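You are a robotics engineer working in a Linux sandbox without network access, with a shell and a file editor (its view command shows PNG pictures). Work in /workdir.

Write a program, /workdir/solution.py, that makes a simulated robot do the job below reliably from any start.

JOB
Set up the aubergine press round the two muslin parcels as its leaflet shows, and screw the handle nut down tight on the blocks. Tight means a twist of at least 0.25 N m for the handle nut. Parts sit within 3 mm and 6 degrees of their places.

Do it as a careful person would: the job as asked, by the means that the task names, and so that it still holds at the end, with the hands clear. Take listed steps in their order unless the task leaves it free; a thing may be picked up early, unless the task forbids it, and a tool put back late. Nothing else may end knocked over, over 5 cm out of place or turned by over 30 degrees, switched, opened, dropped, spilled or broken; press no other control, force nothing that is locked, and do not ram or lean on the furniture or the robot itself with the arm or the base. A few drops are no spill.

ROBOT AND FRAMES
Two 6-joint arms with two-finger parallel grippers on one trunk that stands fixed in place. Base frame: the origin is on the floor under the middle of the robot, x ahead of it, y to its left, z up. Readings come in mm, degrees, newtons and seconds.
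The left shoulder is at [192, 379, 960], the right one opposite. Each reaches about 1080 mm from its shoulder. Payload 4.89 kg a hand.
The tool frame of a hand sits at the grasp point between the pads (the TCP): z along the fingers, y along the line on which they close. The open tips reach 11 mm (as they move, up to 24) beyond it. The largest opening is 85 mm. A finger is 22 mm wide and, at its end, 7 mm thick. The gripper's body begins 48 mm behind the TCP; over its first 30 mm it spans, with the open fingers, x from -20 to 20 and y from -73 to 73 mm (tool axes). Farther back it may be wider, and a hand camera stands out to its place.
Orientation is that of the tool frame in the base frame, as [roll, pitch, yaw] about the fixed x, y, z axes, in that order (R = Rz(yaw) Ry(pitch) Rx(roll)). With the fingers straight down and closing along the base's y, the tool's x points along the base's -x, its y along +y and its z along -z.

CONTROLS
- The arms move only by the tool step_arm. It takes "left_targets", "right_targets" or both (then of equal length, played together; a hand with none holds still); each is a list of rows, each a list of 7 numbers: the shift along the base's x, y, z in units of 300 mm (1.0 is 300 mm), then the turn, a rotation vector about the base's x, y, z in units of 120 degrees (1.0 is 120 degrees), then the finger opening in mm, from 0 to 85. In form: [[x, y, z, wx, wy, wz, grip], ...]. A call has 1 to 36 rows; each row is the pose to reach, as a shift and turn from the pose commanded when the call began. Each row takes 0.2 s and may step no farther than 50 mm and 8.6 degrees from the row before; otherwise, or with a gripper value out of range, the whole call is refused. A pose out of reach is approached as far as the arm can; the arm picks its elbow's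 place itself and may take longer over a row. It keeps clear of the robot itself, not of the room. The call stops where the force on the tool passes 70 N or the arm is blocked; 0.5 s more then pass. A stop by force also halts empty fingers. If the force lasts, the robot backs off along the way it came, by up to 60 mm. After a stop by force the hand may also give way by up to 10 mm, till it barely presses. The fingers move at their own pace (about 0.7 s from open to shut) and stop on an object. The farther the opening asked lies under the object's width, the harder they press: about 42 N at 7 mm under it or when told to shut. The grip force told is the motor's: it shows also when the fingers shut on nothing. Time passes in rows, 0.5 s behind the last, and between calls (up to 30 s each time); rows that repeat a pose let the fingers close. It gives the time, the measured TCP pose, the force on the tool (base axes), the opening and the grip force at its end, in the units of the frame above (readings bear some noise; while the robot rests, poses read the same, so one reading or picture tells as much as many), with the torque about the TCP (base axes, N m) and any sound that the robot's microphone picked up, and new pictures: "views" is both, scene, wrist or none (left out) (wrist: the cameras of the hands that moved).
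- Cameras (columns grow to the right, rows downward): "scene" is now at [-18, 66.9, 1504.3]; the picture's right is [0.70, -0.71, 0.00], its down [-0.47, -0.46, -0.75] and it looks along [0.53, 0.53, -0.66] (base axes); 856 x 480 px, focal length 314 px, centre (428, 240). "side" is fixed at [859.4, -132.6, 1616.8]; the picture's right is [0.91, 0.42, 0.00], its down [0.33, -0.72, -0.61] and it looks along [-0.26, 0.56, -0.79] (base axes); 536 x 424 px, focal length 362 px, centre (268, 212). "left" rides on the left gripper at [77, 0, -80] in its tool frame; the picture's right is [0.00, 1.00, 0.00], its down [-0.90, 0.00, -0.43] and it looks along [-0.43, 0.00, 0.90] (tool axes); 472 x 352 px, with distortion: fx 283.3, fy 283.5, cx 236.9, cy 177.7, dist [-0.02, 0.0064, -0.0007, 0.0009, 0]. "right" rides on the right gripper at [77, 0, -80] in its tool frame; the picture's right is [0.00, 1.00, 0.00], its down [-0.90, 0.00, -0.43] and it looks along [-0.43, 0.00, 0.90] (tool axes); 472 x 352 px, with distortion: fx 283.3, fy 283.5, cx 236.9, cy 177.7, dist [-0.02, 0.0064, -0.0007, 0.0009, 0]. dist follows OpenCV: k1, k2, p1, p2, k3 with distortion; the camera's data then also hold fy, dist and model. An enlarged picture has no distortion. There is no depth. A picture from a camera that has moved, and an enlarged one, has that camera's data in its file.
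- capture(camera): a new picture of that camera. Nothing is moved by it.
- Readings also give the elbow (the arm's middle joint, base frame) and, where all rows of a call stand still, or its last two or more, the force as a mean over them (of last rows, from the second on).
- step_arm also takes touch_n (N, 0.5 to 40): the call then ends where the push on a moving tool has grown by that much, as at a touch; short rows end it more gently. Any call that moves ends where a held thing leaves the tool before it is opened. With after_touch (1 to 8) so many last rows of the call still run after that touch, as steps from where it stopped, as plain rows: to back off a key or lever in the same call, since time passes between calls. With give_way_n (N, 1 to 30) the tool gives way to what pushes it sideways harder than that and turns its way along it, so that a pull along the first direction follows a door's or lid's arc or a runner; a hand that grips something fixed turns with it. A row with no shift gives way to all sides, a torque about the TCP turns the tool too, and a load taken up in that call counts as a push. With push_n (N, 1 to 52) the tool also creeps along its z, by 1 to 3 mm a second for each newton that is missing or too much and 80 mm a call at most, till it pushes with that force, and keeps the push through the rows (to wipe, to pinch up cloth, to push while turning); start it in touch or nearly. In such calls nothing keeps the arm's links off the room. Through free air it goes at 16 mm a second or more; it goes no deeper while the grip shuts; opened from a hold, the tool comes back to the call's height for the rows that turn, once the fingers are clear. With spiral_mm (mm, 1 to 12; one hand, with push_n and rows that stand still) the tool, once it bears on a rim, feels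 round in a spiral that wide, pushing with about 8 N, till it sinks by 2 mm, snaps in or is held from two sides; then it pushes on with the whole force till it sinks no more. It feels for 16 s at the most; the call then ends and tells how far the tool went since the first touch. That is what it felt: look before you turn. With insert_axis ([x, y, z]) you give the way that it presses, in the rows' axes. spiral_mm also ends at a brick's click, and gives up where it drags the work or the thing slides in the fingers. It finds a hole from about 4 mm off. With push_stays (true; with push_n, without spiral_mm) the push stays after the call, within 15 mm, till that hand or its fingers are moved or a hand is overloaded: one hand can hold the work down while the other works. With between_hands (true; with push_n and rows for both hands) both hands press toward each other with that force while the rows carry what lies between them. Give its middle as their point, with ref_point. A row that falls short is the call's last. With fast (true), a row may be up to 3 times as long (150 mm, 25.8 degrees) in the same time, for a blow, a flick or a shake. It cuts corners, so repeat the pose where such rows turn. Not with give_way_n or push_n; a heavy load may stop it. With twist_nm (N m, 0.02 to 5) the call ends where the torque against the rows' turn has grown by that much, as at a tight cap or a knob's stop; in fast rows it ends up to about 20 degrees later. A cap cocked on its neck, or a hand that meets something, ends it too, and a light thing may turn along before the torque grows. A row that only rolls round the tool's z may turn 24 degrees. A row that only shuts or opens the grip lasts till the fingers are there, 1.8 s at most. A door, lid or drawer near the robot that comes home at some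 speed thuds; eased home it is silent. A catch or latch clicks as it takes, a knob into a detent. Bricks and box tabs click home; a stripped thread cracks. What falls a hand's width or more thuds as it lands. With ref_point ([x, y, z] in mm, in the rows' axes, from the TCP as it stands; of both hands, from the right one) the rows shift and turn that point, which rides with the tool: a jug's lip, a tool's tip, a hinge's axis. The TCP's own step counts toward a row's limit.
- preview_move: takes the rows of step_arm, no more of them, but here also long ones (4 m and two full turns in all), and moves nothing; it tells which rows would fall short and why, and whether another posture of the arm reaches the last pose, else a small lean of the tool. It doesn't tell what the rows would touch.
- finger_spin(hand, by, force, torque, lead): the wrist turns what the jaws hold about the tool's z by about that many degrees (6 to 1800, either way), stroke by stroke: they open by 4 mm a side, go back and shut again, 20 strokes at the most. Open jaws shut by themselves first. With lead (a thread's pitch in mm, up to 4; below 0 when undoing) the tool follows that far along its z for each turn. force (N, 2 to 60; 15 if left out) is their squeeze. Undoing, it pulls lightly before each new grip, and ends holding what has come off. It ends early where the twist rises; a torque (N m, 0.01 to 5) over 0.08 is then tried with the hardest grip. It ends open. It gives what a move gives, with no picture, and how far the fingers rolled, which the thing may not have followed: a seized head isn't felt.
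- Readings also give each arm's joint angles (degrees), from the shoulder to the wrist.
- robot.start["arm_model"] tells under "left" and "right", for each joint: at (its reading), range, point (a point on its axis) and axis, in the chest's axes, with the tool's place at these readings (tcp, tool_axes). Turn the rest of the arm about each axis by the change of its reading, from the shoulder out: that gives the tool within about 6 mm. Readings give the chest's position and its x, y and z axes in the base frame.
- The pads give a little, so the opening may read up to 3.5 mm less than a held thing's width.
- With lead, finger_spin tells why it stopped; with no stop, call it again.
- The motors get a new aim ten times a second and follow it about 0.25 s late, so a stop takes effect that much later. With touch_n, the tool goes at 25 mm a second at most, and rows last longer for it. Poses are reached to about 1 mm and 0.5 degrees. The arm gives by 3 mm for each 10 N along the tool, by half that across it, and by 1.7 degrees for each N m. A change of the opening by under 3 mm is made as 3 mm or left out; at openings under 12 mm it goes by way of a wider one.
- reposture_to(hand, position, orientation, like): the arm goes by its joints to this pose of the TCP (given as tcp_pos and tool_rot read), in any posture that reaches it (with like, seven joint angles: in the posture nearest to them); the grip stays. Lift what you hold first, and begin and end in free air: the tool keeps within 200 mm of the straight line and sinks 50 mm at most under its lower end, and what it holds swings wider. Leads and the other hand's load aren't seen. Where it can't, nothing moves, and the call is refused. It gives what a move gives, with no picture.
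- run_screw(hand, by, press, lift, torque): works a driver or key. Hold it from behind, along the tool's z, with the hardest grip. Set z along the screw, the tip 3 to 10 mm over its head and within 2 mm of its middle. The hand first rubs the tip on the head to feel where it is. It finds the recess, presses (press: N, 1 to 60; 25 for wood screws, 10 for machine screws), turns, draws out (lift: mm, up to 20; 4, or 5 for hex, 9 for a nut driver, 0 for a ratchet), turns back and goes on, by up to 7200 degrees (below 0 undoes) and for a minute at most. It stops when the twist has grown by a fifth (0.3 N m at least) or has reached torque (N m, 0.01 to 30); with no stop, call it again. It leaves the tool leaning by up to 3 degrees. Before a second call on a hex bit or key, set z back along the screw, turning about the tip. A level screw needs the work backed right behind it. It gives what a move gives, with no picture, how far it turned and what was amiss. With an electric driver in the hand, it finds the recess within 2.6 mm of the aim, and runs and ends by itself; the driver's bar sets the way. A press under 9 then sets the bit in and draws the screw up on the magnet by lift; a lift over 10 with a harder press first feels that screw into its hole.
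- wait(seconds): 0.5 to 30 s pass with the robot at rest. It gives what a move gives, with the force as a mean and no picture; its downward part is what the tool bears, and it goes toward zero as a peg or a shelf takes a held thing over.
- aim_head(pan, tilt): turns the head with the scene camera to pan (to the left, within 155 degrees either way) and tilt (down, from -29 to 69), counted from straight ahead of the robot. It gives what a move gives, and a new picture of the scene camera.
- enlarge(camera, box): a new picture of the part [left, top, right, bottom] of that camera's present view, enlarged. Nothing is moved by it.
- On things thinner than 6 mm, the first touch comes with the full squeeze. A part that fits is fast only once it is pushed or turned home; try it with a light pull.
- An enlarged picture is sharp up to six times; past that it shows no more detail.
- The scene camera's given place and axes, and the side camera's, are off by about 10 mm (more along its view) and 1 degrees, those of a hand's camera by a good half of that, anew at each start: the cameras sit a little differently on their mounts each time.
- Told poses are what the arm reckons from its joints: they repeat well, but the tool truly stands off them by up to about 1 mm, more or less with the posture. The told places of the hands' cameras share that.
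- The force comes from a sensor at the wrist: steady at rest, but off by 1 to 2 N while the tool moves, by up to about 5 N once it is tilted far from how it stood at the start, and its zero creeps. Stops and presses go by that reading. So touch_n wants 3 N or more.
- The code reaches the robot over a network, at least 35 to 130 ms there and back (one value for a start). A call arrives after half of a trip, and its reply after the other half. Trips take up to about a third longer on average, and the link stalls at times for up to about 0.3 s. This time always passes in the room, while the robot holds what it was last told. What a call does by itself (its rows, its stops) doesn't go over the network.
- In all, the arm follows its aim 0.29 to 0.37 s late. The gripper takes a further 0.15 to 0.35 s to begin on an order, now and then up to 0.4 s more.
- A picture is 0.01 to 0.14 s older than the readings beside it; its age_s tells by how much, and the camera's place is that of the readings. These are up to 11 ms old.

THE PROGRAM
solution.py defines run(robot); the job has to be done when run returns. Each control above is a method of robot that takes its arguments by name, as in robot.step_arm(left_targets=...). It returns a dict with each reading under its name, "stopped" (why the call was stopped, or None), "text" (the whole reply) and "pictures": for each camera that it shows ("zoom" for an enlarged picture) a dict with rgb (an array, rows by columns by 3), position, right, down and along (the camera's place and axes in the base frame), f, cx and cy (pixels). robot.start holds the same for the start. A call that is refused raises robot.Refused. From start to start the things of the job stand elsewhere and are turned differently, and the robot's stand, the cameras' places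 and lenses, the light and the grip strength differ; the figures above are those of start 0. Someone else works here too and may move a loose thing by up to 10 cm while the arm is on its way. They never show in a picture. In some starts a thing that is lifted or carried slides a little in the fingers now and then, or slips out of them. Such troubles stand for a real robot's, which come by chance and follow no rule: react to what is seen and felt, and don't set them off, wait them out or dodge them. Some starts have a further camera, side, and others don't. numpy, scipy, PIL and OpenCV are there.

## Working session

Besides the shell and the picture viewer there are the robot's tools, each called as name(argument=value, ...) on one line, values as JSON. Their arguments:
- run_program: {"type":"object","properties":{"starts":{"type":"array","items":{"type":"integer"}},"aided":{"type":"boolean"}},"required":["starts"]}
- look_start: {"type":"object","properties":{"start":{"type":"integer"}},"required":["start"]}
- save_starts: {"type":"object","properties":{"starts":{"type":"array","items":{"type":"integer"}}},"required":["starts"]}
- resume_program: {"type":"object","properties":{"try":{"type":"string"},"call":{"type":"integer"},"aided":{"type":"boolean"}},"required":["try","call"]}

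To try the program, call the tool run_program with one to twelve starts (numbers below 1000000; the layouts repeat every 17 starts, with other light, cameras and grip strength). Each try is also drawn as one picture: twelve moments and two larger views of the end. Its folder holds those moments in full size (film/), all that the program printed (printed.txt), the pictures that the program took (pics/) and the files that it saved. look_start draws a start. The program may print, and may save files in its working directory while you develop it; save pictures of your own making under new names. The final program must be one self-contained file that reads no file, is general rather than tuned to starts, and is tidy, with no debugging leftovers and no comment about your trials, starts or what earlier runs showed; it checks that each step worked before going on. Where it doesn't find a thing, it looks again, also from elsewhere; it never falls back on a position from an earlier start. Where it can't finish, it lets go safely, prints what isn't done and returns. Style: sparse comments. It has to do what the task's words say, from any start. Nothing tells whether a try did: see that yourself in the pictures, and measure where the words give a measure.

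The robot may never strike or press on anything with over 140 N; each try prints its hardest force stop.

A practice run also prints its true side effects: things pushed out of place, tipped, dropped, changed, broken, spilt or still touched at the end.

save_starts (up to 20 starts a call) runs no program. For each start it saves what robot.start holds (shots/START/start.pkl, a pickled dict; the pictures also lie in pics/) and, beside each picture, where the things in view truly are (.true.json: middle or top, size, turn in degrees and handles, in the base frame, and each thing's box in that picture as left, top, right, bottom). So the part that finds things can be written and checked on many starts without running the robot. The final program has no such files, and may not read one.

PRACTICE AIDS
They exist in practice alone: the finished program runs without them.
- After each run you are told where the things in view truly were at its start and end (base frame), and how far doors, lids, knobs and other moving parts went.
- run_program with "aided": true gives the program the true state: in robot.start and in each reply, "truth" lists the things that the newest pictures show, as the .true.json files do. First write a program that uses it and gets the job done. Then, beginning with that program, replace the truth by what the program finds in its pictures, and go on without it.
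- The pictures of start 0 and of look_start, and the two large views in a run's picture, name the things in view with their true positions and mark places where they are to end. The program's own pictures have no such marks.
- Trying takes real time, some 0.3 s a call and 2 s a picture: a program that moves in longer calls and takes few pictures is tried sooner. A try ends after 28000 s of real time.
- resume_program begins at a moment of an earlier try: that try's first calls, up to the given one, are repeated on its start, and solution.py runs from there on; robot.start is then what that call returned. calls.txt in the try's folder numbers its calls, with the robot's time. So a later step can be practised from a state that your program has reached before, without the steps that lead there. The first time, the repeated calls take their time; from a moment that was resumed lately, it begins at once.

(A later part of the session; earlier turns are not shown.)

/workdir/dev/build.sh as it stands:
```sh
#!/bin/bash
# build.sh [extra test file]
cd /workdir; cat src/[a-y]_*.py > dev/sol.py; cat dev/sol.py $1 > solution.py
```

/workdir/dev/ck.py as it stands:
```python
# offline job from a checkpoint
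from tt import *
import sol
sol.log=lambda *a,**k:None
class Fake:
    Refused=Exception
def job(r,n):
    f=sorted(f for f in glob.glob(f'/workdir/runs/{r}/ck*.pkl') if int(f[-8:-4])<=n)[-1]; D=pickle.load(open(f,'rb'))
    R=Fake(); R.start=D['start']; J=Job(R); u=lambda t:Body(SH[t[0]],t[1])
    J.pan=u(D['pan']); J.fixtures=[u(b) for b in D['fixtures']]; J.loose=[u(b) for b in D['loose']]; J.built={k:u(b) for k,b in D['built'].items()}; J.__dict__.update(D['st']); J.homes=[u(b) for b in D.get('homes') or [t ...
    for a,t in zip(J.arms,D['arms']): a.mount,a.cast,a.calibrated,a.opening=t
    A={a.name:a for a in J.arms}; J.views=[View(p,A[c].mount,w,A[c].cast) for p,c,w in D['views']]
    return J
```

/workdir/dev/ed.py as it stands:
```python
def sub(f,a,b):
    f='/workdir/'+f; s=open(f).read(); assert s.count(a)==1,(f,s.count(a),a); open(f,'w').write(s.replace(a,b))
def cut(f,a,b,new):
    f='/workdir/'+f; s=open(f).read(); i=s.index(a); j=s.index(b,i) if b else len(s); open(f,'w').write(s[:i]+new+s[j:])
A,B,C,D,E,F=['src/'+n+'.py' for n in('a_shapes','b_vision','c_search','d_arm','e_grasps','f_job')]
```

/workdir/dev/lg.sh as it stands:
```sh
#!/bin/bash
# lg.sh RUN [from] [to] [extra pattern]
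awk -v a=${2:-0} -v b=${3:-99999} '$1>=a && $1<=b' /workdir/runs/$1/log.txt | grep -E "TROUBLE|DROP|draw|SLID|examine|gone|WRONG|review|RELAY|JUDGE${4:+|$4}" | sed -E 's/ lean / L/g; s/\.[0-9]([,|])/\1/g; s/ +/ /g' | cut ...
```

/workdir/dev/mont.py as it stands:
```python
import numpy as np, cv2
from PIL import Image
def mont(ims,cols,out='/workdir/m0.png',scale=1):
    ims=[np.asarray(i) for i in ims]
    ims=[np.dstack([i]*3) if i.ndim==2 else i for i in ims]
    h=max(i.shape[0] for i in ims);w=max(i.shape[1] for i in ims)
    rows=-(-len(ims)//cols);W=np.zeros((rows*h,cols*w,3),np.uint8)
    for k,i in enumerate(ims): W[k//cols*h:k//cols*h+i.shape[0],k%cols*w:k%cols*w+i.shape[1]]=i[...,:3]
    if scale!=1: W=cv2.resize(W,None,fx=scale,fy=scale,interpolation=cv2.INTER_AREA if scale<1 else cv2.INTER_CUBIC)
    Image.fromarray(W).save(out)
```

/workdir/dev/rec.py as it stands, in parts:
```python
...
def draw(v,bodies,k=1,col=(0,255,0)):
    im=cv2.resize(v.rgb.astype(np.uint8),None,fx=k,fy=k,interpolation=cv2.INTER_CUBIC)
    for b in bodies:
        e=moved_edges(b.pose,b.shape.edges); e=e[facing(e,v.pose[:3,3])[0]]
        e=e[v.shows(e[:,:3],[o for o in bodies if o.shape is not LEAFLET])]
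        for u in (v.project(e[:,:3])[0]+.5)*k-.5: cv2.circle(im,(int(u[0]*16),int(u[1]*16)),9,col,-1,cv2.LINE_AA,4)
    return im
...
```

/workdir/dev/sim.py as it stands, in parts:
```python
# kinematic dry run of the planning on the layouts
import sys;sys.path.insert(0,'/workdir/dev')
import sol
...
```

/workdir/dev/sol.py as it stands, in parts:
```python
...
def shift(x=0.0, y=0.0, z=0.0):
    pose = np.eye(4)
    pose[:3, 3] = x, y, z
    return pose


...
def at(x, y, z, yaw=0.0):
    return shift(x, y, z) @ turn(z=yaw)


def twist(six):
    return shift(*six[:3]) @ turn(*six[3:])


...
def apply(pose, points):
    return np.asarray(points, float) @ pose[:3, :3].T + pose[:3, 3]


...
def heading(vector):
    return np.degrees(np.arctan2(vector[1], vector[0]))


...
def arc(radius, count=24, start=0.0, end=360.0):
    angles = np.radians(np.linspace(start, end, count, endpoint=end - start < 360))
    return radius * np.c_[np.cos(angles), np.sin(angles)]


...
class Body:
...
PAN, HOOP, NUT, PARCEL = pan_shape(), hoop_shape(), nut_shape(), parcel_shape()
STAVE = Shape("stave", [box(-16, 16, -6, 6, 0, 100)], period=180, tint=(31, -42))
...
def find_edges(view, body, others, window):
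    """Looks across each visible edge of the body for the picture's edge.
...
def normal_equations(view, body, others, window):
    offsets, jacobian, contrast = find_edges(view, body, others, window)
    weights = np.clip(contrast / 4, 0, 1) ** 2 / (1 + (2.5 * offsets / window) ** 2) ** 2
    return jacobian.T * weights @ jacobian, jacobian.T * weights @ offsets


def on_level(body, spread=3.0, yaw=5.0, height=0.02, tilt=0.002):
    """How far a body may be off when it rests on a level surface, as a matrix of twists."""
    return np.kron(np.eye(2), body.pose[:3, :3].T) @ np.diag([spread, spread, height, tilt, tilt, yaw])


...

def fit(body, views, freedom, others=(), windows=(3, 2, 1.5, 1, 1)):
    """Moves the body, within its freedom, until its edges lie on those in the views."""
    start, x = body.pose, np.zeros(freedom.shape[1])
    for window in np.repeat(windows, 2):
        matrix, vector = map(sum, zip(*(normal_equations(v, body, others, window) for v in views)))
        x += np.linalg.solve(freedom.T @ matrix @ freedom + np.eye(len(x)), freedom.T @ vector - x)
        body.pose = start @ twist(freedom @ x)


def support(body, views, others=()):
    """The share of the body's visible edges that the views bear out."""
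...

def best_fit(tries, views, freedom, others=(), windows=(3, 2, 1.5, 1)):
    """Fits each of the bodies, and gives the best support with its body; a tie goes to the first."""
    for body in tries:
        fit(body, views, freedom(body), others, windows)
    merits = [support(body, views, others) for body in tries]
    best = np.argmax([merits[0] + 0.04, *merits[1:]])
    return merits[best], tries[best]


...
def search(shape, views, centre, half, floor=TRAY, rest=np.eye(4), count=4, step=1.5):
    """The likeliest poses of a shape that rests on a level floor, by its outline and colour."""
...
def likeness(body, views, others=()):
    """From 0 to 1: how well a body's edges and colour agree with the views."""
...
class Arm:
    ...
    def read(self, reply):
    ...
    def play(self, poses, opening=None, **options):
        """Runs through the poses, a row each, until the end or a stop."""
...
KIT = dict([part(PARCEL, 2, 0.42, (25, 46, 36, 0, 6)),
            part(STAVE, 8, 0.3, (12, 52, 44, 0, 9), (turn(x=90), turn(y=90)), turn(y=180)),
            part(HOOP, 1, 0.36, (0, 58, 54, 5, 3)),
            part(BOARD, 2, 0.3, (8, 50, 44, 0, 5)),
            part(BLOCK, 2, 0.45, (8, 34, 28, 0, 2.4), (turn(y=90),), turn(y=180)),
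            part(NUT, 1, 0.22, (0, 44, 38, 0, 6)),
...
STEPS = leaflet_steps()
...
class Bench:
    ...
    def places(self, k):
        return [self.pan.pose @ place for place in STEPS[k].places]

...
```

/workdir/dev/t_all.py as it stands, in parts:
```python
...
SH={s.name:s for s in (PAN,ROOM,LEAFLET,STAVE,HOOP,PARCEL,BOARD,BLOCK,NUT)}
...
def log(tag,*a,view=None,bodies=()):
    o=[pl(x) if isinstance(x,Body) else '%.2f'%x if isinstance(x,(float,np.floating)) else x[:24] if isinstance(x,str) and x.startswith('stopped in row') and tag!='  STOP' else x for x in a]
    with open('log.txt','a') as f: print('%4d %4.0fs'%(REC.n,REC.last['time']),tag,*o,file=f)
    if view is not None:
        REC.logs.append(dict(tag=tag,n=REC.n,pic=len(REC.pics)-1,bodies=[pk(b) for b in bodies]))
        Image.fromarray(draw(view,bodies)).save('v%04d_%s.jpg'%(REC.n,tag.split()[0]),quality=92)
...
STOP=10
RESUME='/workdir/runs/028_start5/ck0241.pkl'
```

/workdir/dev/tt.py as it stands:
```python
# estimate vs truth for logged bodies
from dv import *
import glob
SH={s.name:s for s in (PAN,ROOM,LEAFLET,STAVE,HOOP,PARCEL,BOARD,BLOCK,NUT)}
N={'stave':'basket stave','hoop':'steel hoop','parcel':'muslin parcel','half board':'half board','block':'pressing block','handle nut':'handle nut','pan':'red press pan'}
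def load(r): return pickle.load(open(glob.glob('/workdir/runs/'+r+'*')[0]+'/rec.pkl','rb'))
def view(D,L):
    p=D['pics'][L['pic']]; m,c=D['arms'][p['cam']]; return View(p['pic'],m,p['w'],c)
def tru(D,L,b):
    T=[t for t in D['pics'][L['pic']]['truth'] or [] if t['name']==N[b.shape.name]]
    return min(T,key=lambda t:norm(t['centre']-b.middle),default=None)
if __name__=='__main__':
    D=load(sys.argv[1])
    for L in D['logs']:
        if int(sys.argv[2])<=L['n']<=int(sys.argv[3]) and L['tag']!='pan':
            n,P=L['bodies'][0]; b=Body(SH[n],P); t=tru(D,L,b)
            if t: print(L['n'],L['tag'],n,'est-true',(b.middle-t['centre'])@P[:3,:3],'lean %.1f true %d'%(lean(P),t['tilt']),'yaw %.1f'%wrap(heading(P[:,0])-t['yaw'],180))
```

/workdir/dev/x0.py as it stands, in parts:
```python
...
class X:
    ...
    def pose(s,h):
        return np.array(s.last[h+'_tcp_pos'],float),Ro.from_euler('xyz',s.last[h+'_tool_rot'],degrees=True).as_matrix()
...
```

View /workdir/m0.png

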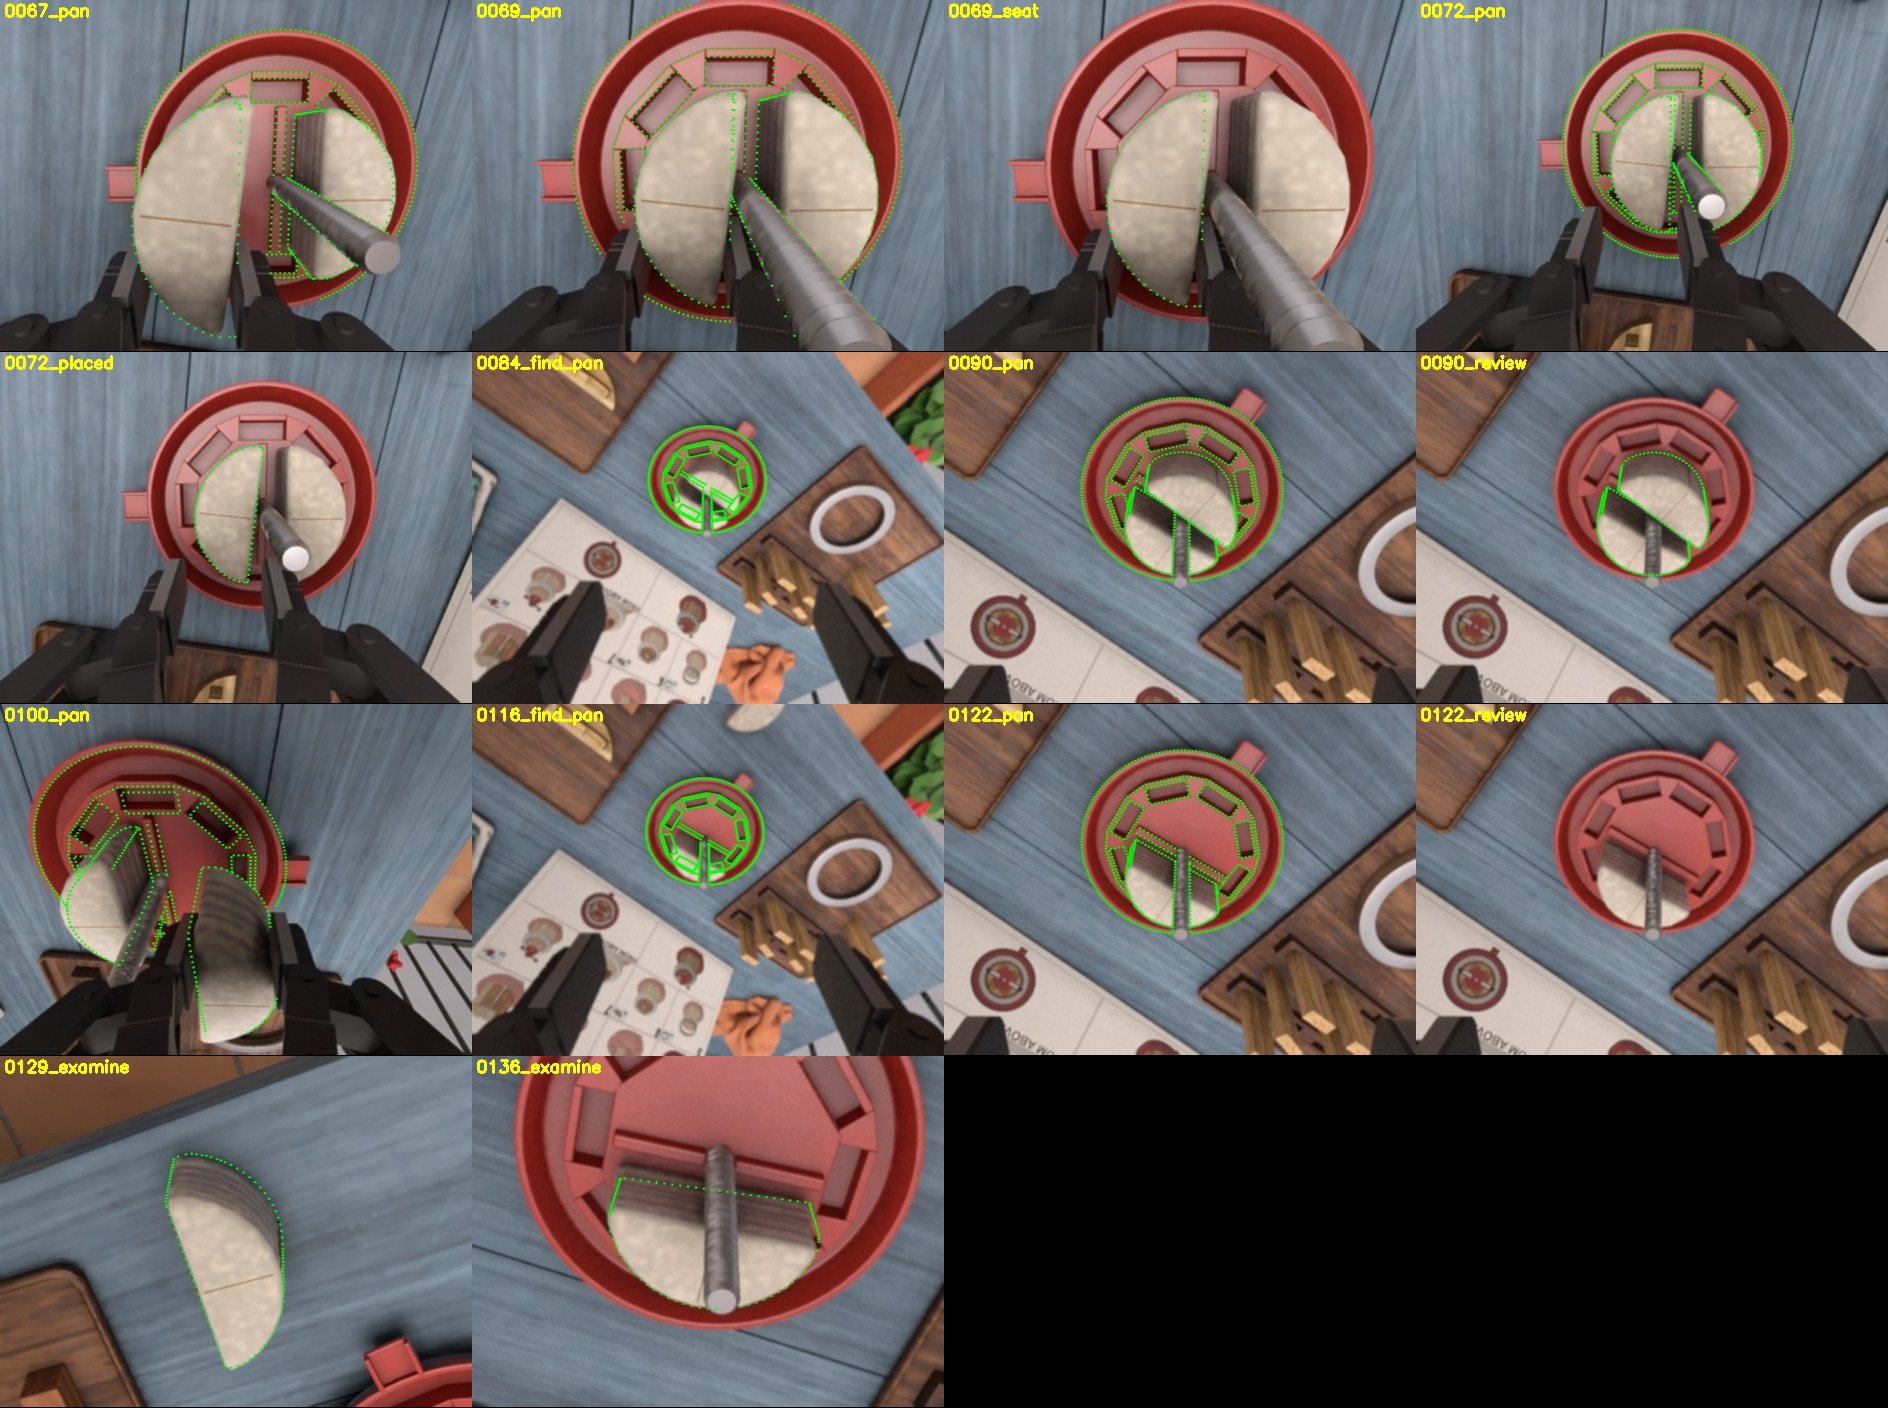

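```bash
cd /workdir/dev; cat > mv.py <<'E'
import sys,glob;sys.path.insert(0,'/workdir/dev')
from mont import *
d=glob.glob('/workdir/runs/'+sys.argv[1]+'*')[0]; a,b=int(sys.argv[2]),int(sys.argv[3]); pat=sys.argv[4] if len(sys.argv)>4 else ''
F=[f for f in sorted(glob.glob(d+'/v*.jpg')) if a<=int(f.split('/v')[-1][:4])<=b and any(p in f.split('/')[-1] for p in pat.split(','))]
ims=[]
for f in F:
    im=np.array(Image.open(f)); im=cv2.resize(im,(378,282),interpolation=cv2.INTER_AREA) if len(F)>6 else im; cv2.putText(im,f.split('/')[-1][1:-4],(4,16),0,.55,(255,255,0),2); ims.append(im)
mont(ims,min(len(ims),3 if len(ims)<=9 else 4))
E
python mv.py 034_start35 90 300 0094,0097,0101,0140,0143,0190,0192,0194,0229,0235,0238,0240; awk '$1>=140 && $1<=146 || $1>=190 && $1<=200 || $1>=235 && $1<=241' ../runs/034_start35/log.txt | grep -E "look|STOP|SOUND" | sed -E 's/ lean / L/g; s/ +/ /g' | cut -c1-130
```

```text
 143 356s look stave(941.0,-10.4,762.5|88.6 L65.6) [0.79 0.97 0. ] 0.44
 192 508s look stave(941.0,-13.1,760.9|-96.2 L65.3) [ 1. -2.18 0. ] 0.55
 194 513s look stave(942.6,-13.7,760.9|-97.4 L65.3) [ 1.6 -0.54 0. ] 0.37
 238 637s look stave(855.1,107.5,760.0|166.7 L90.0) [-1.62 0.5 0. ] 0.91
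 240 640s look stave(855.1,107.8,760.0|165.5 L90.0) [0.06 0.24 0. ] 0.92
```

View /workdir/m0.png

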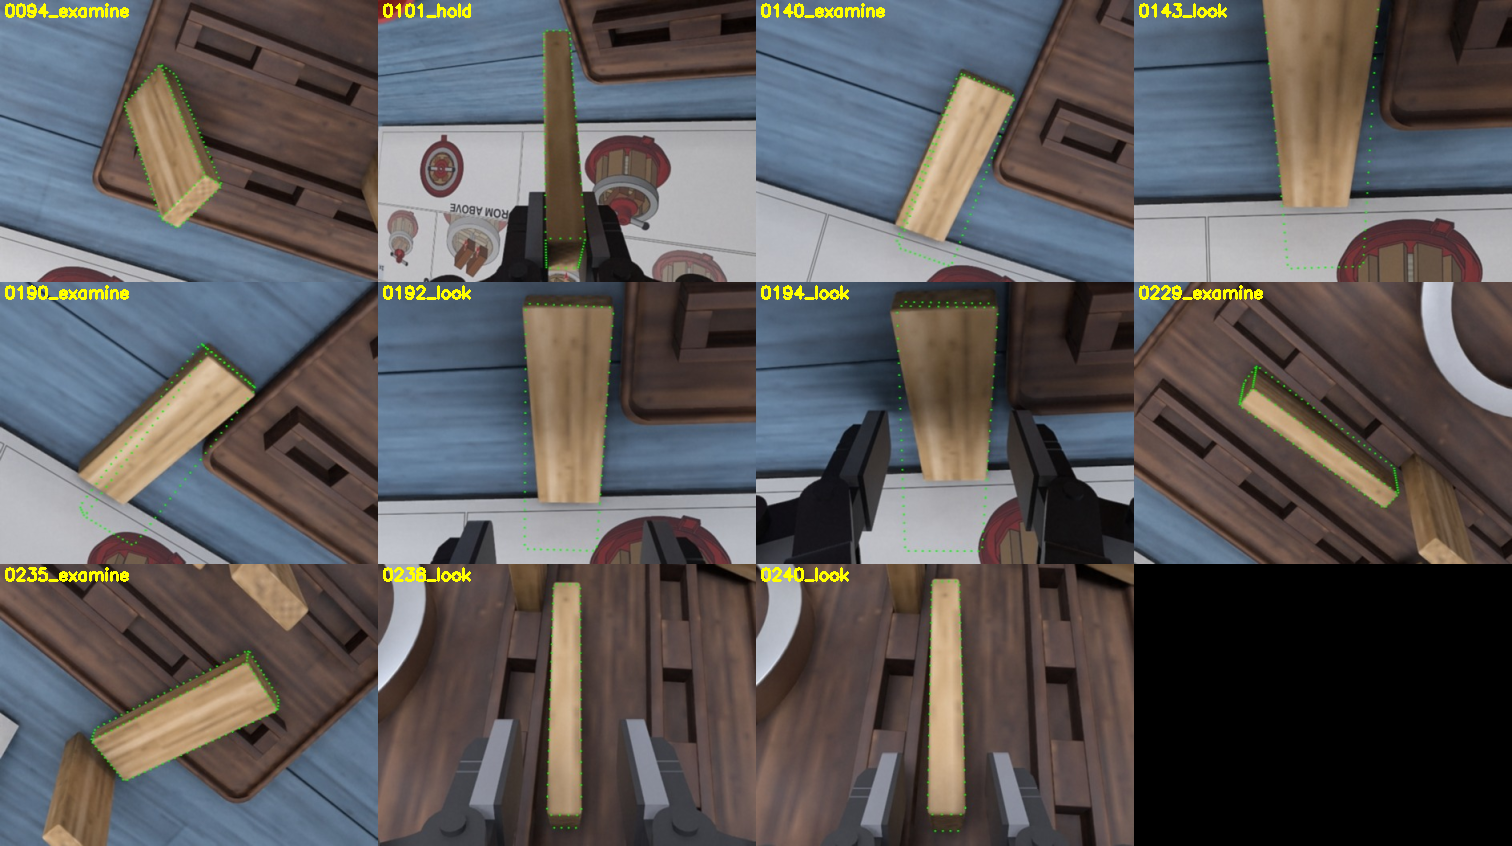

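```bash
cd /workdir/dev; cat > p5.py <<'E'
from ck import *
from mont import *
import re
exec(re.search(r'def draw\(.*?return im',open('rec.py').read(),re.S).group(0))
D=load('034_start35'); J=job('034_start35',140)
print('leaflet',J.fixtures[1].pose[:2,3],heading(J.fixtures[1].pose[:,0]))
T=Body(STAVE,at(942,-15,740,89)@KIT[STAVE].rests[1]); print(T.middle,T.pose[:3,:3].round(2))
ims=[]
for L in D['logs']:
    if L['tag']=='examine' and L['n'] in (140,):
        V=[view(D,dict(pic=L['pic']-k)) for k in range(3)]
        b=Body(STAVE,T.pose); fit(b,V,on_level(b),()); print(b.middle,support(b,V),[round(support(b,[v]),2) for v in V],likeness(b,V))
        ims+=[draw(v,[b,J.fixtures[1]]) for v in V]
mont(ims,3)
E
python p5.py
```

```text
leaflet [979.57 -61.81] -87.90716270295846
[942. -15. 746.] [[ 0.02 -0.    1.  ]
 [ 1.    0.   -0.02]
 [ 0.    1.    0.  ]]
[942.4  -12.23 746.  ] 0.61419755 [np.float32(0.24), np.float32(0.96), np.float32(0.57)] 0.5404257326885143
```

View /workdir/m0.png

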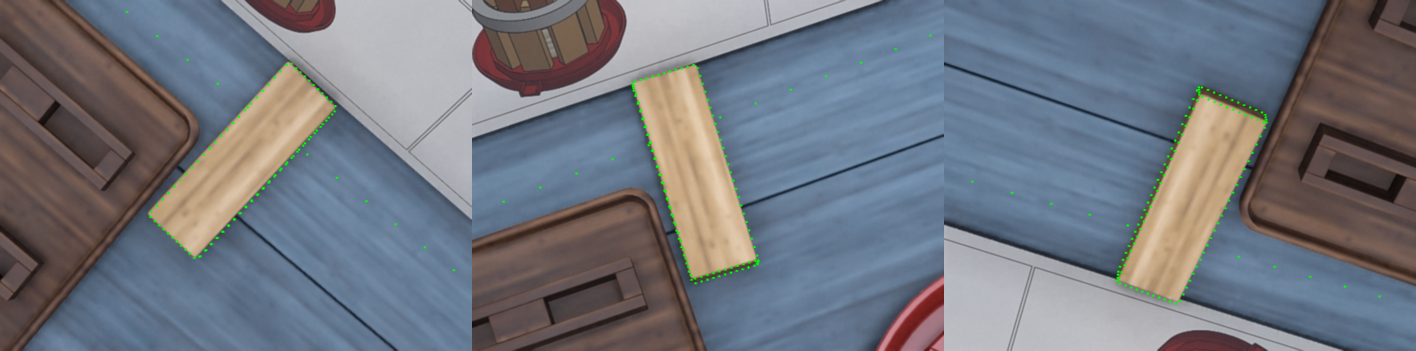

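```bash
cd /workdir/dev; cat > p6.py <<'E'
import glob,re,numpy as np,collections
for d in sorted(glob.glob('../runs/034_*')+glob.glob('../runs/024_*')):
    S=collections.defaultdict(list); sh=None
    for l in open(d+'/log.txt'):
        w=l.split()
        if len(w)<4: continue
        if w[2]=='plan': sh=w[4][:3]; arm='L' if ' left ' in l else 'R'
        if w[2]=='pan' and sh: S[arm+'pan'].append(float(w[-1]))
        if w[2]=='look': S[arm+'l'+sh].append(float(w[-1]))
        if w[2]=='placed': S[arm+'p'+sh].append(float([x for x in w if x!='WRONG'][-1]))
    print(d[8:],*['%s %d/%d'%(k,100*min(S[k]),100*np.median(S[k])) for k in ('Lpan','Rpan','Llsta','Lpsta','Rlpar','Rppar','Rlhal','Rphal','Rlblo','Rpblo') if S[k]])
E
python p6.py
```

```text
024_start28 Lpan 81/89 Rpan 69/81 Llsta 81/91 Lpsta 79/94 Rlpar 92/95 Rppar 91/93 Rlhal 84/91 Rphal 85/88 Rlblo 95/97 Rpblo 92/93
024_start29 Lpan 80/91 Rpan 72/84 Llsta 84/96 Lpsta 81/97 Rlpar 93/96 Rppar 98/98 Rlhal 84/88 Rphal 79/82 Rlblo 91/93 Rpblo 88/89
024_start30 Lpan 82/89 Rpan 65/86 Llsta 80/92 Lpsta 87/93 Rlpar 94/96 Rppar 91/95 Rlhal 20/88 Rphal 84/88 Rlblo 77/90 Rpblo 95/95
024_start31 Lpan 85/90 Rpan 77/86 Llsta 73/94 Lpsta 84/93 Rlpar 83/92 Rppar 92/95 Rlhal 83/92 Rphal 88/90 Rlblo 94/99 Rpblo 83/89
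024_start32 Lpan 70/88 Rpan 47/84 Llsta 75/89 Lpsta 80/94 Rlpar 90/97 Rppar 93/93 Rlhal 90/93 Rphal 85/85 Rlblo 92/95 Rpblo 92/92
024_start33 Lpan 81/88 Rpan 79/85 Llsta 86/93 Lpsta 65/94 Rlpar 95/96 Rppar 98/98 Rlhal 92/93 Rphal 88/89 Rlblo 89/94 Rpblo 92/95
034_start34 Lpan 74/86 Llsta 85/94 Lpsta 75/95
034_start35 Lpan 79/79 Rpan 81/85 Llsta 37/93 Rlpar 95/97 Rppar 97/98
034_start36 Lpan 79/86 Rpan 72/82 Llsta 76/89 Lpsta 92/97 Rlpar 96/96 Rppar 86/92 Rlhal 88/91 Rphal 82/84 Rlblo 76/90 Rpblo 88/89
034_start37 Lpan 80/89 Rpan 77/84 Llsta 80/88 Lpsta 91/95 Rlpar 96/97 Rppar 97/97 Rlhal 84/89 Rphal 81/82 Rlblo 95/97 Rpblo 81/86
034_start38 Lpan 73/88 Rpan 57/84 Llsta 78/95 Lpsta 71/94 Rlpar 89/96 Rppar 93/95 Rlhal 85/87 Rphal 81/83
034_start39 Lpan 66/76 Rpan 43/80 Rlpar 90/96 Rppar 91/94
034_start40 Lpan 78/89 Rpan 74/82 Llsta 83/98 Lpsta 85/91 Rlpar 91/95 Rppar 90/91 Rlhal 79/87 Rphal 84/87 Rlblo 82/94 Rpblo 84/88
034_start41 Lpan 74/87 Rpan 70/82 Llsta 89/96 Lpsta 86/97 Rlpar 86/96 Rppar 100/100 Rlhal 91/94 Rphal 92/92 Rlblo 70/88 Rpblo 84/87
034_start42 Lpan 83/92 Rpan 67/84 Llsta 76/93 Lpsta 74/96 Rlpar 91/96 Rppar 99/99 Rlhal 77/92 Rphal 87/88 Rlblo 92/96 Rpblo 94/94
034_start43 Lpan 64/88 Rpan 69/81 Llsta 76/88 Lpsta 75/89 Rlpar 75/96 Rppar 91/92 Rlhal 81/91 Rphal 82/87 Rlblo 91/97 Rpblo 85/86
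034_start44 Lpan 86/90 Rpan 75/86 Llsta 81/88 Lpsta 89/97 Rlpar 94/96 Rppar 97/98 Rlhal 95/96 Rphal 83/86 Rlblo 90/97 Rpblo 91/94
034_start45 Lpan 74/86 Rpan 74/84 Llsta 83/93 Lpsta 74/91 Rlpar 94/96 Rppar 88/91 Rlhal 84/90 Rphal 87/89 Rlblo 84/98 Rpblo 95/97
```

```bash
cd /workdir/dev; rm -rf src_034; cp -r ../src src_034; cp sol.py sol_old.py; cat > e4.py <<'E'
from ed import *
cut(B,'def fit(body, views','def best_fit','''def play(view, body):
    """How far a distant view may have a body off the place where other views have it."""
    return np.clip((norm(body.middle - view.pose[:3, 3]) - 260) / 80, 0, 2)


def fit(body, views, freedom, others=(), windows=(3, 2, 1.5, 1, 1)):
    """Moves the body, within its freedom, until its edges lie on those in the views."""
    own = np.eye(len(views)) * (len(views) > 1)
    freedoms = [np.c_[freedom, np.kron(row, np.eye(6, 3)) * 0.5 * play(view, body)] for view, row in zip(views, own)]
    start, x = body.pose, np.zeros(freedoms[0].shape[1])
    for window in np.repeat(windows, 2):
        matrix, vector = np.eye(len(x)), -x
        for view, free in zip(views, freedoms):
            a, b = normal_equations(view, Body(body.shape, start @ twist(free @ x)), others, window)
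            matrix, vector = matrix + free.T @ a @ free, vector + free.T @ b
        x = x + np.linalg.solve(matrix, vector)
    body.pose = start @ twist(freedom @ x[:freedom.shape[1]])


def support(body, views, others=()):
    """The share of the body's visible edges that the views bear out."""
    hits = total = 0
    for view in views:
        offsets, jacobian, contrast = find_edges(view, body, others, 2.5)
        slack = max(0.7, 0.7 * norm(body.middle - view.pose[:3, 3]) / view.f)
        shifts = play(view, body) * np.vstack([(0, 0), arc(0.33, 6), arc(0.67, 12), arc(1, 16)])
        errors = offsets - shifts @ view.pose[:3, :2].T @ body.pose[:3, :3] @ jacobian[:, :3].T
        hits += ((abs(errors) < slack) @ np.clip(contrast / 3, 0, 1)).max()
        total += len(offsets)
    return hits / max(total, 30)


''')
E
python e4.py; ./build.sh dev/rec.py; cat > p7.py <<'E'
from ck import *
import sol_old as O, collections,sys,os
C={'parcel':(0,25.7,26),'stave':(0,0,50),'hoop':(0,0,8.7),'half board':(0,26.6,13),'block':(0,0,12)}
res=collections.defaultdict(list)
def colour(b,V,o): return likeness(b,V,o)/max(support(b,V,o),1e-3)
for d in sorted(glob.glob('../runs/0[123]*')):
    if not os.path.exists(d+'/rec.pkl'): continue
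    try: D=load(d[8:])
    except Exception: continue
    seen=set()
    for i,L in enumerate(D['logs']):
        if L['tag']!='review' or 'arms' not in D: continue
        T=D['pics'][L['pic']]['truth']
        pan=[x for x in D['logs'][:i] if x['tag']=='pan'][-1]; P=Body(PAN,pan['bodies'][0][1])
        if not T:
            if d.endswith('034_start39') and L['n'] in (122,148): here={0}
            elif d.endswith('034_start35') and L['n']==118: here={0,1}
            else: continue
        else: here={k for k,s in enumerate(STEPS[:15]) if any(t['name']==N[s.shape.name] and norm(apply(P.pose@s.places[0],C[s.shape.name])-t['centre'])<5 for t in T)}
        key=(tuple(here),L['n'] if not T else 0)
        if key in seen: continue
        seen.add(key); V=[view(D,dict(pic=L['pic']-k)) for k in range(3)]
        first=min(k for k in range(16) if k not in here); row=[]
        if first==15: continue
        Bd={k:Body(STEPS[k].shape,P.pose@STEPS[k].places[0]) for k in here}
        for k,s in enumerate(STEPS[:15]):
            if s.shape in (STEPS[first].shape,STEPS[max(first-1,0)].shape):
                o=[P]+[b for j,b in Bd.items() if j!=k]; a=Body(s.shape,P.pose@s.places[0]); b=Body(s.shape,a.pose)
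                O.fit(a,V,on_level(a,height=1,tilt=1),o,(3,2,1.5,1)); fit(b,V,on_level(b,height=1,tilt=1),o,(3,2,1.5,1))
                res[s.shape.name,k in here].append((O.support(a,V,o),support(b,V,o),colour(b,V,o),likeness(b,V,o)))
np.set_printoptions(precision=2,suppress=True)
for k,v in sorted(res.items()):
    v=np.array(v); print(k,len(v),*[n+str(np.percentile(v[:,i],[0,10,50,90,100])) for i,n in enumerate(('old','new','col','like'))])
E
timeout 560 python p7.py
```

```text
('block', False) 10 old[0.23 0.3  0.36 0.39 0.42] new[0.36 0.37 0.4  0.43 0.46] col[0.32 0.32 0.34 0.38 0.38] like[0.12 0.13 0.14 0.15 0.15]
('block', True) 2 old[0.78 0.78 0.78 0.79 0.79] new[0.84 0.84 0.85 0.85 0.85] col[0.86 0.86 0.86 0.86 0.87] like[0.72 0.72 0.73 0.74 0.74]
('half board', False) 9 old[0.27 0.28 0.32 0.35 0.39] new[0.31 0.33 0.36 0.39 0.41] col[0.1  0.11 0.13 0.14 0.14] like[0.04 0.04 0.04 0.05 0.06]
('half board', True) 11 old[0.31 0.65 0.82 0.9  0.91] new[0.44 0.67 0.86 0.91 0.92] col[0.75 0.8  0.82 0.83 0.84] like[0.33 0.56 0.71 0.74 0.74]
('hoop', False) 5 old[0.25 0.26 0.27 0.28 0.29] new[0.26 0.28 0.3  0.33 0.36] col[0.13 0.13 0.17 0.22 0.25] like[0.04 0.04 0.05 0.06 0.07]
('hoop', True) 3 old[0.93 0.93 0.95 0.97 0.97] new[0.95 0.95 0.95 0.98 0.98] col[0.85 0.87 0.92 0.92 0.92] like[0.81 0.82 0.88 0.9  0.91]
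('parcel', False) 8 old[0.21 0.22 0.28 0.35 0.36] new[0.27 0.3  0.35 0.42 0.42] col[0.01 0.01 0.03 0.26 0.77] like[0.   0.   0.01 0.11 0.32]
('parcel', True) 14 old[0.4  0.57 0.73 0.81 0.84] new[0.43 0.61 0.77 0.83 0.89] col[0.81 0.93 0.95 0.96 0.96] like[0.35 0.59 0.73 0.78 0.85]
('stave', False) 118 old[0.15 0.24 0.31 0.41 0.5 ] new[0.23 0.3  0.35 0.45 0.54] col[0.   0.   0.01 0.21 0.6 ] like[0.   0.   0.01 0.07 0.18]
('stave', True) 178 old[0.28 0.49 0.81 0.88 0.97] new[0.32 0.52 0.84 0.91 0.97] col[0.13 0.67 0.88 0.91 0.95] like[0.05 0.29 0.73 0.8  0.88]
```

```bash
cd /workdir/dev; ./lg.sh 034_start39 190 9999 "rescue|pass|plan|set_down|SOUND" | grep -vE "examine|review|gone" | cut -c1-120 | head -24; for s in 41 42 43; do echo == $s; ./lg.sh 034_start$s 0 9999 "SOUND|rescue" | grep -vE "review" | cut -c1-130; done; cat ../runs/0[23]*/log.txt | awk '$3=="pan" && $NF<0.6 {printf "%s ", $NF}'
```

```text
 204 584s plan 0 parcel(656,-30,765|-4.1 L1.3) left 12.00 34.50 50.50 2.12 direct
 225 629s TROUBLE the parcel doesn't go into its place
 230 641s set_down [ 0.87 -0.74 -0.15 -0.23 -0.45 0.05] [-0.5 0.6 0.5] stopped in row 21 (left 
 272 764s rescue parcel(900,-194,770|-46.4 L2.0) 1.00 right 36.02 34.50 49.50 PASS [693.11 258.55 834.07] 32.25 34.50 [ 
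 286 811s pass [-0.12 -0.03 -0.31 0.2 -0.13 0.09] 35.30 [-1.6 1.7 -0.3] None
 292 830s set_down [-0.12 0.13 0.67 0.11 0.35 0.18] [-2.1 1.3 0.1] stopped in row 21 (left 
 294 834s rescue parcel(895,-187,771|120.0 L0.0) 1.00 right 36.00 34.50 49.50 PASS [642.31 258.22 834.09] 33.00 34.50 [ 
 309 877s pass [-0.11 -1.3 -0.36 0.16 0.02 -0.03] 33.80 [-5.7 0.5 1.2] None
 315 897s set_down [ 0.2 0.23 0.93 0.16 0.07 -0.1 ] [ 0.1 -0.1 0.5] stopped in row 21 (left 
 317 900s rescue parcel(895,-187,771|-60.0 L0.0) 1.00 right 36.00 34.50 49.50 PASS [693.11 258.22 834.09] 33.00 34.50 [ 
 332 944s pass [ 0.43 -0.02 -0.23 0.08 -0.06 0.09] 34.90 [-2.2 0.8 0.3] None
 338 963s set_down [-0.19 -0.34 0.67 -0.16 -0.02 0.08] [0.5 0.1 0.3] stopped in row 21 (left 
 340 966s rescue parcel(895,-187,771|120.0 L0.0) 1.00 right 36.00 34.50 49.50 PASS [642.31 258.22 834.09] 33.00 34.50 [ 
 355 1009s pass [-0.31 -1.24 0. 0.28 0.04 -0.12] 34.60 [-5.6 0.8 0.5] None
 361 1029s set_down [ 0.56 -0.4 1.8 0.19 0.05 -0.12] [0.3 0.3 0. ] stopped in row 21 (left 
 363 1032s rescue parcel(895,-187,771|-60.0 L0.0) 1.00 right 36.00 34.50 49.50 PASS [693.11 258.22 834.09] 33.00 34.50 [
 377 1075s pass [ 0.78 0.32 -0.69 0.46 -0.02 0.48] 36.00 [1.1 2.4 0.3] None
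 383 1094s set_down [-0.58 -0.03 0.04 -0.28 0.22 0.15] [0. 0.7 0.2] stopped in row 21 (left 
 385 1098s rescue parcel(895,-187,771|120.0 L0.0) 1.00 right 36.00 34.50 49.50 PASS [642.31 258.22 834.09] 33.00 34.50 [
 400 1140s pass [ 0.07 -1.31 -0.11 0.48 -0.02 -0.09] 39.60 [-6.9 1.4 1.6] None
 403 1151s TROUBLE the parcel can't be handed over
 410 1165s set_down [-0.13 0.91 1.31 0.07 0.09 0.15] [-0.4 0.7 2.8] stopped in row 20 (right
 412 1169s rescue parcel(891,-302,771|-90.0 L0.0) 1.00 right 36.00 34.50 49.50 PASS [642.31 258.22 834.09] 33.00 34.50 [
 419 1184s TROUBLE the parcel slipped out
== 41
 70 172s plan 2 stave(1026,233,746|57.6 L90.0) left 50.00 32 48 9.96 RELAY [729.74 9.22]
 93 239s hold [-0.58 -0.04 -3.9 -0.01 0.33 -0.02] 0.94 11.90 [3.89 0. ] 0.74 0.46 SLID
 182 404s TROUBLE the left arm didn't arrive (stopped in row 9 (left hand): the held thing left the tool; the commanded pose is no
 206 463s examine stave(799,135,751|147.0 L90.0) 0.49 stave(800,135,758|-33.6 L83.8) 0.87 0.76
 214 487s hold [-0.12 3.64 0.27 1.74 0.04 -0.04] 0.85 31.90 [ 1.3 -1.5] 0.83 0.65 SLID
 291 632s SOUND heard: thud
 291 632s TROUBLE the right arm didn't arrive (stopped in row 6 (right hand): the held thing left the tool; the commanded pose is 
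 313 678s examine block(732,-222,757|88.3 L0.0) 0.90 block(732,-222,756|88.3 L1.2) 0.86 0.80
== 42
 158 348s plan 8 stave(990,227,790|72.1 L0.0) left 15.00 32 48 6.92 RELAY [ 638.32 -114.21]
 186 412s plan 9 stave(943,246,795|82.2 L0.0) left 15.00 32 48 5.50 RELAY [ 638.6 -113.84]
 262 557s TROUBLE the half board doesn't go into its place
== 43
 71 165s other 0 [0.44 1.03 0.05] 5.40 0.96 WRONG
 71 165s TROUBLE a parcel seems to sit wrong
 140 291s TROUBLE the stave slipped out
 156 320s examine stave(979,235,746|126.0 L90.0) 0.56 stave(978,235,754|123.5 L80.8) 0.85 0.71
 170 357s hold [-0.14 1.15 -8.77 1.42 0.02 -0.02] 0.84 31.90 [ 9.1 -1.5] 0.90 0.76 SLID
 261 523s plan 11 half board(813,-291,758|-90.4 L0.0) right 0.00 12.40 28.40 0.00 RELAY [ 813.46 -264.67]
0.54 0.44 0.46 0.48 0.46 0.49 0.46 0.46 0.44 0.50 0.56 0.50 0.56 0.53 0.50 0.53 0.54 0.55 0.50 0.50 0.54 0.54 0.54 0.54 0.53 0.55 0.52 0.45 0.50 0.48 0.54 0.55 0.43 0.55 0.52 0.44 0.53 0.53 0.44 0.53 0.52 0.42 0.53 0.52 0.44 0.53 0.53 0.45 0.52 0.52 0.43 0.52 0.52 0.45 0.53 0.52 0.43 0.52 0.52 0.44 0.53 0.51 0.45 0.53 0.52 0.55 0.47 0.48 0.51 0.51 0.52 0.51 0.38 0.44 0.51 0.58 0.52 0.50 0.48 0.43 0.56 0.57 0.57 0.51 0.54 0.52 0.53 0.54 0.53 0.55 0.54 0.49 0.59 0.56 0.57 0.46 0.55 0.49 0.58 0.43 
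```

```bash
cd /workdir/dev; cat > p8.py <<'E'
from ck import *
import collections
R=collections.defaultdict(list); rnd=np.random.default_rng(0)
for r in ('034_start39','034_start38','024_start32','034_start43'):
    D=load(r); Ls=[L for L in D['logs'] if L['tag']=='pan']
    for L in Ls[::max(1,len(Ls)//22)]:
        v=view(D,L); B=[Body(SH[n],P) for n,P in L['bodies']]
        for d in (0,8,15,30,60):
            a=rnd.uniform(0,7); m=shift(d*np.cos(a),d*np.sin(a)); M=[Body(b.shape,m@b.pose) for b in B]; p=M[0]
            fit(p,[v],on_level(p,2,1),M[1:],(2,1.5,1,.8)); R[d].append(support(p,[v],M[1:]))
for d,v in R.items(): print(d,len(v),np.percentile(v,[0,5,50,95,100]).round(2))
E
timeout 500 python p8.py; awk '$1>=250 && $1<=264' ../runs/034_start42/log.txt | grep -E " set | seat |hold" | sed -E 's/ +/ /g' | cut -c1-140;  awk '$1>=45 && $1<=110' ../runs/034_start43/log.txt | grep -E " set | seat |hold|placed|other|in press parcel.*\*|plan" | sed -E 's/ +/ /g' | cut -c1-140
```

```text
0 95 [0.44 0.6  0.84 0.92 0.95]
8 95 [0.12 0.19 0.3  0.41 0.47]
15 95 [0.09 0.14 0.26 0.35 0.45]
30 95 [0.08 0.17 0.23 0.33 0.45]
60 95 [0.1  0.16 0.23 0.3  0.34]
 251 543s hold [-0.02 -0.01 0.01 0.02 -0. 0.02] 0.86 12.90 [-0. 0.] 0.82 0.83
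 252 546s set [ 0.19 0.4 -33.32 -0.28 -0.22 0.19] [ 0.3 -0.5 1.5] [0.1 0.09 0.03] stopped in row 8 (right 
 253 546s seat [ 0.43 0.63 33.65] 0.39 height 33.65 0.84
 255 548s hold [-0.13 0.03 0.01 0.04 0. 0.02] 0.84 12.90 [-0. -1.5] 0.81 0.83
 256 551s set [ -0.34 -0.17 -33.84 0.01 -0.36 0.06] [ 0.3 -0.4 0.9] [0.03 0.01 0.01] stopped in row 6 (right 
 257 551s seat [ 0.53 -0.06 33.69] 0.30 height 33.69 0.79
 259 552s hold [-0.25 -0.01 -0.02 0.02 0.02 -0.17] 0.82 12.90 [ 1.3 -3. ] 0.79 0.81
 260 555s set [ -1.19 0.38 -33.61 0.19 -0.48 -0.33] [ 0. -0.1 0.9] [ 0. -0.01 0. ] stopped in row 6 (right 
 261 555s seat [ 1.41 0.17 33.9 ] 0.61 height 33.90 0.79
 48 121s hold [ 0.05 1.33 0.04 -0.01 -0.04 0.08] 0.70 33.60 [ 3.9 -6. ] 0.51 0.58
 51 130s hold [-0.08 0.11 -0.05 0.03 0.03 -0.09] 0.65 33.30 [-0. 0.] 0.78 0.78
 52 135s set [ 0.32 -0.42 -0.89 -0.13 -0. -0.06] [-0.7 -1.1 4.3] [0.19 0.11 0. ] None
 53 135s seat [ 0.12 -0.74 0. ] 0.12 height 0.94 0.57
 56 139s placed 0 [0.24 1.34 0.07] 4.51 0.91
 56 139s plan 1 parcel(883.4,-292.9,771.0|-91.5 lean 0.0) right 12.00 34.50 50.50 2.12 direct
 64 154s hold [0.06 0.75 0.02 0. 0.02 0.08] 0.90 33.90 [-0. 6.] 0.67 0.70
 66 156s hold [ 0.05 0.11 -0. 0.01 0.01 0.08] 0.87 33.90 [-0. 0.] 0.72 0.72
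 67 161s set [ 0.27 0.14 -0.81 -0.31 0.12 -0.03] [-1. -0.8 3.2] [ 0.08 0.01 -0.02] None
 68 161s seat [-0.01 -0.37 0. ] 0.41 height 0.57 0.90
 71 165s other 0 [0.44 1.03 0.05] 5.40 0.96 WRONG
 71 165s placed 1 [ 0.36 -0.15 -0.03] 0.51 0.97
 88 192s in press parcel(725.4,-72.6,791.0|96.1 lean 0.3) 0.85 [ 0.97 1.06 -0.44] 5.51 *
 88 192s in press parcel(777.8,-63.0,791.3|-77.9 lean 0.7) 0.77 [ 0.46 -0.09 -0.1 ] 0.87 *
 88 192s plan 0 parcel(725.4,-72.6,791.0|96.1 lean 0.3) right 12.00 34.50 41.50 5.12 direct
 96 208s hold [-0.04 0.86 0. 0.02 -0.01 -0.12] 0.73 33.90 [ 1.3 -3. ] 0.61 0.61
 98 209s hold [-0.02 0.19 0.01 0.04 -0.02 -0.1 ] 0.77 33.90 [-0. -1.5] 0.79 0.78
 99 214s set [-0.16 -0.55 0.17 -0.07 0.09 -0.33] [-1. -0.6 3.2] [ 0.05 0.05 -0.01] None
 100 214s seat [0.49 0.06 0. ] 0.28 height -0.38 0.75
 103 218s other 1 [ 0.74 0.57 -0.14] 0.81 0.85
 103 218s placed 0 [ 0.5 -0.06 0.13] 0.40 0.92
 103 218s plan 2 stave(797.5,87.1,795.0|36.4 lean 0.0) left 0.00 12 28 0.83 direct
```

```bash
cd /workdir/dev; cat > p9.py <<'E'
import glob,numpy as np,collections
R=collections.defaultdict(list)
for f in sorted(glob.glob('../runs/0[23]*/log.txt')):
    L=[l.split() for l in open(f)]
    for i,w in enumerate(L):
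        if len(w)>2 and w[2]=='down' and L[i-1][2]=='look' and L[i+1][2]=='look':
            ok=L[i+2][2]=='grip' and L[i+3][2]!='TROUBLE'; lean=float(' '.join(L[i-1]).split('lean ')[1].split(')')[0])
            R[L[i-1][3][:4],lean>3,ok].append((float(L[i-1][-1]),float(L[i+1][-1])))
for k,v in sorted(R.items()): v=np.sort(np.array(v),0); print(k,len(v),v[:5,0],v[:5,1])
E
python p9.py
```

```text
('bloc', False, True) 40 [0.76 0.81 0.87 0.88 0.9 ] [0.7  0.77 0.82 0.82 0.84]
('half', False, True) 45 [0.84 0.84 0.85 0.85 0.85] [0.73 0.74 0.77 0.77 0.77]
('hand', False, True) 19 [0.74 0.74 0.74 0.75 0.75] [0.62 0.65 0.65 0.65 0.66]
('hoop', False, True) 21 [0.82 0.85 0.87 0.9  0.9 ] [0.77 0.79 0.81 0.87 0.87]
('hoop', True, False) 9 [0.72 0.74 0.81 0.81 0.85] [0.64 0.7  0.73 0.75 0.76]
('hoop', True, True) 2 [0.87 0.92] [0.76 0.76]
('parc', False, False) 2 [0.57 0.63] [0.36 0.54]
('parc', False, True) 94 [0.87 0.88 0.89 0.91 0.92] [0.63 0.64 0.64 0.69 0.69]
('parc', True, True) 3 [0.8  0.97 0.98] [0.6  0.72 0.76]
('stav', False, False) 2 [0.52 0.97] [0.57 1.  ]
('stav', False, True) 190 [0.75 0.77 0.78 0.8  0.81] [0.73 0.76 0.76 0.76 0.77]
('stav', True, False) 9 [0.52 0.55 0.55 0.58 0.86] [0.37 0.48 0.5  0.5  0.67]
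('stav', True, True) 16 [0.53 0.71 0.86 0.88 0.88] [0.42 0.76 0.78 0.79 0.82]
```

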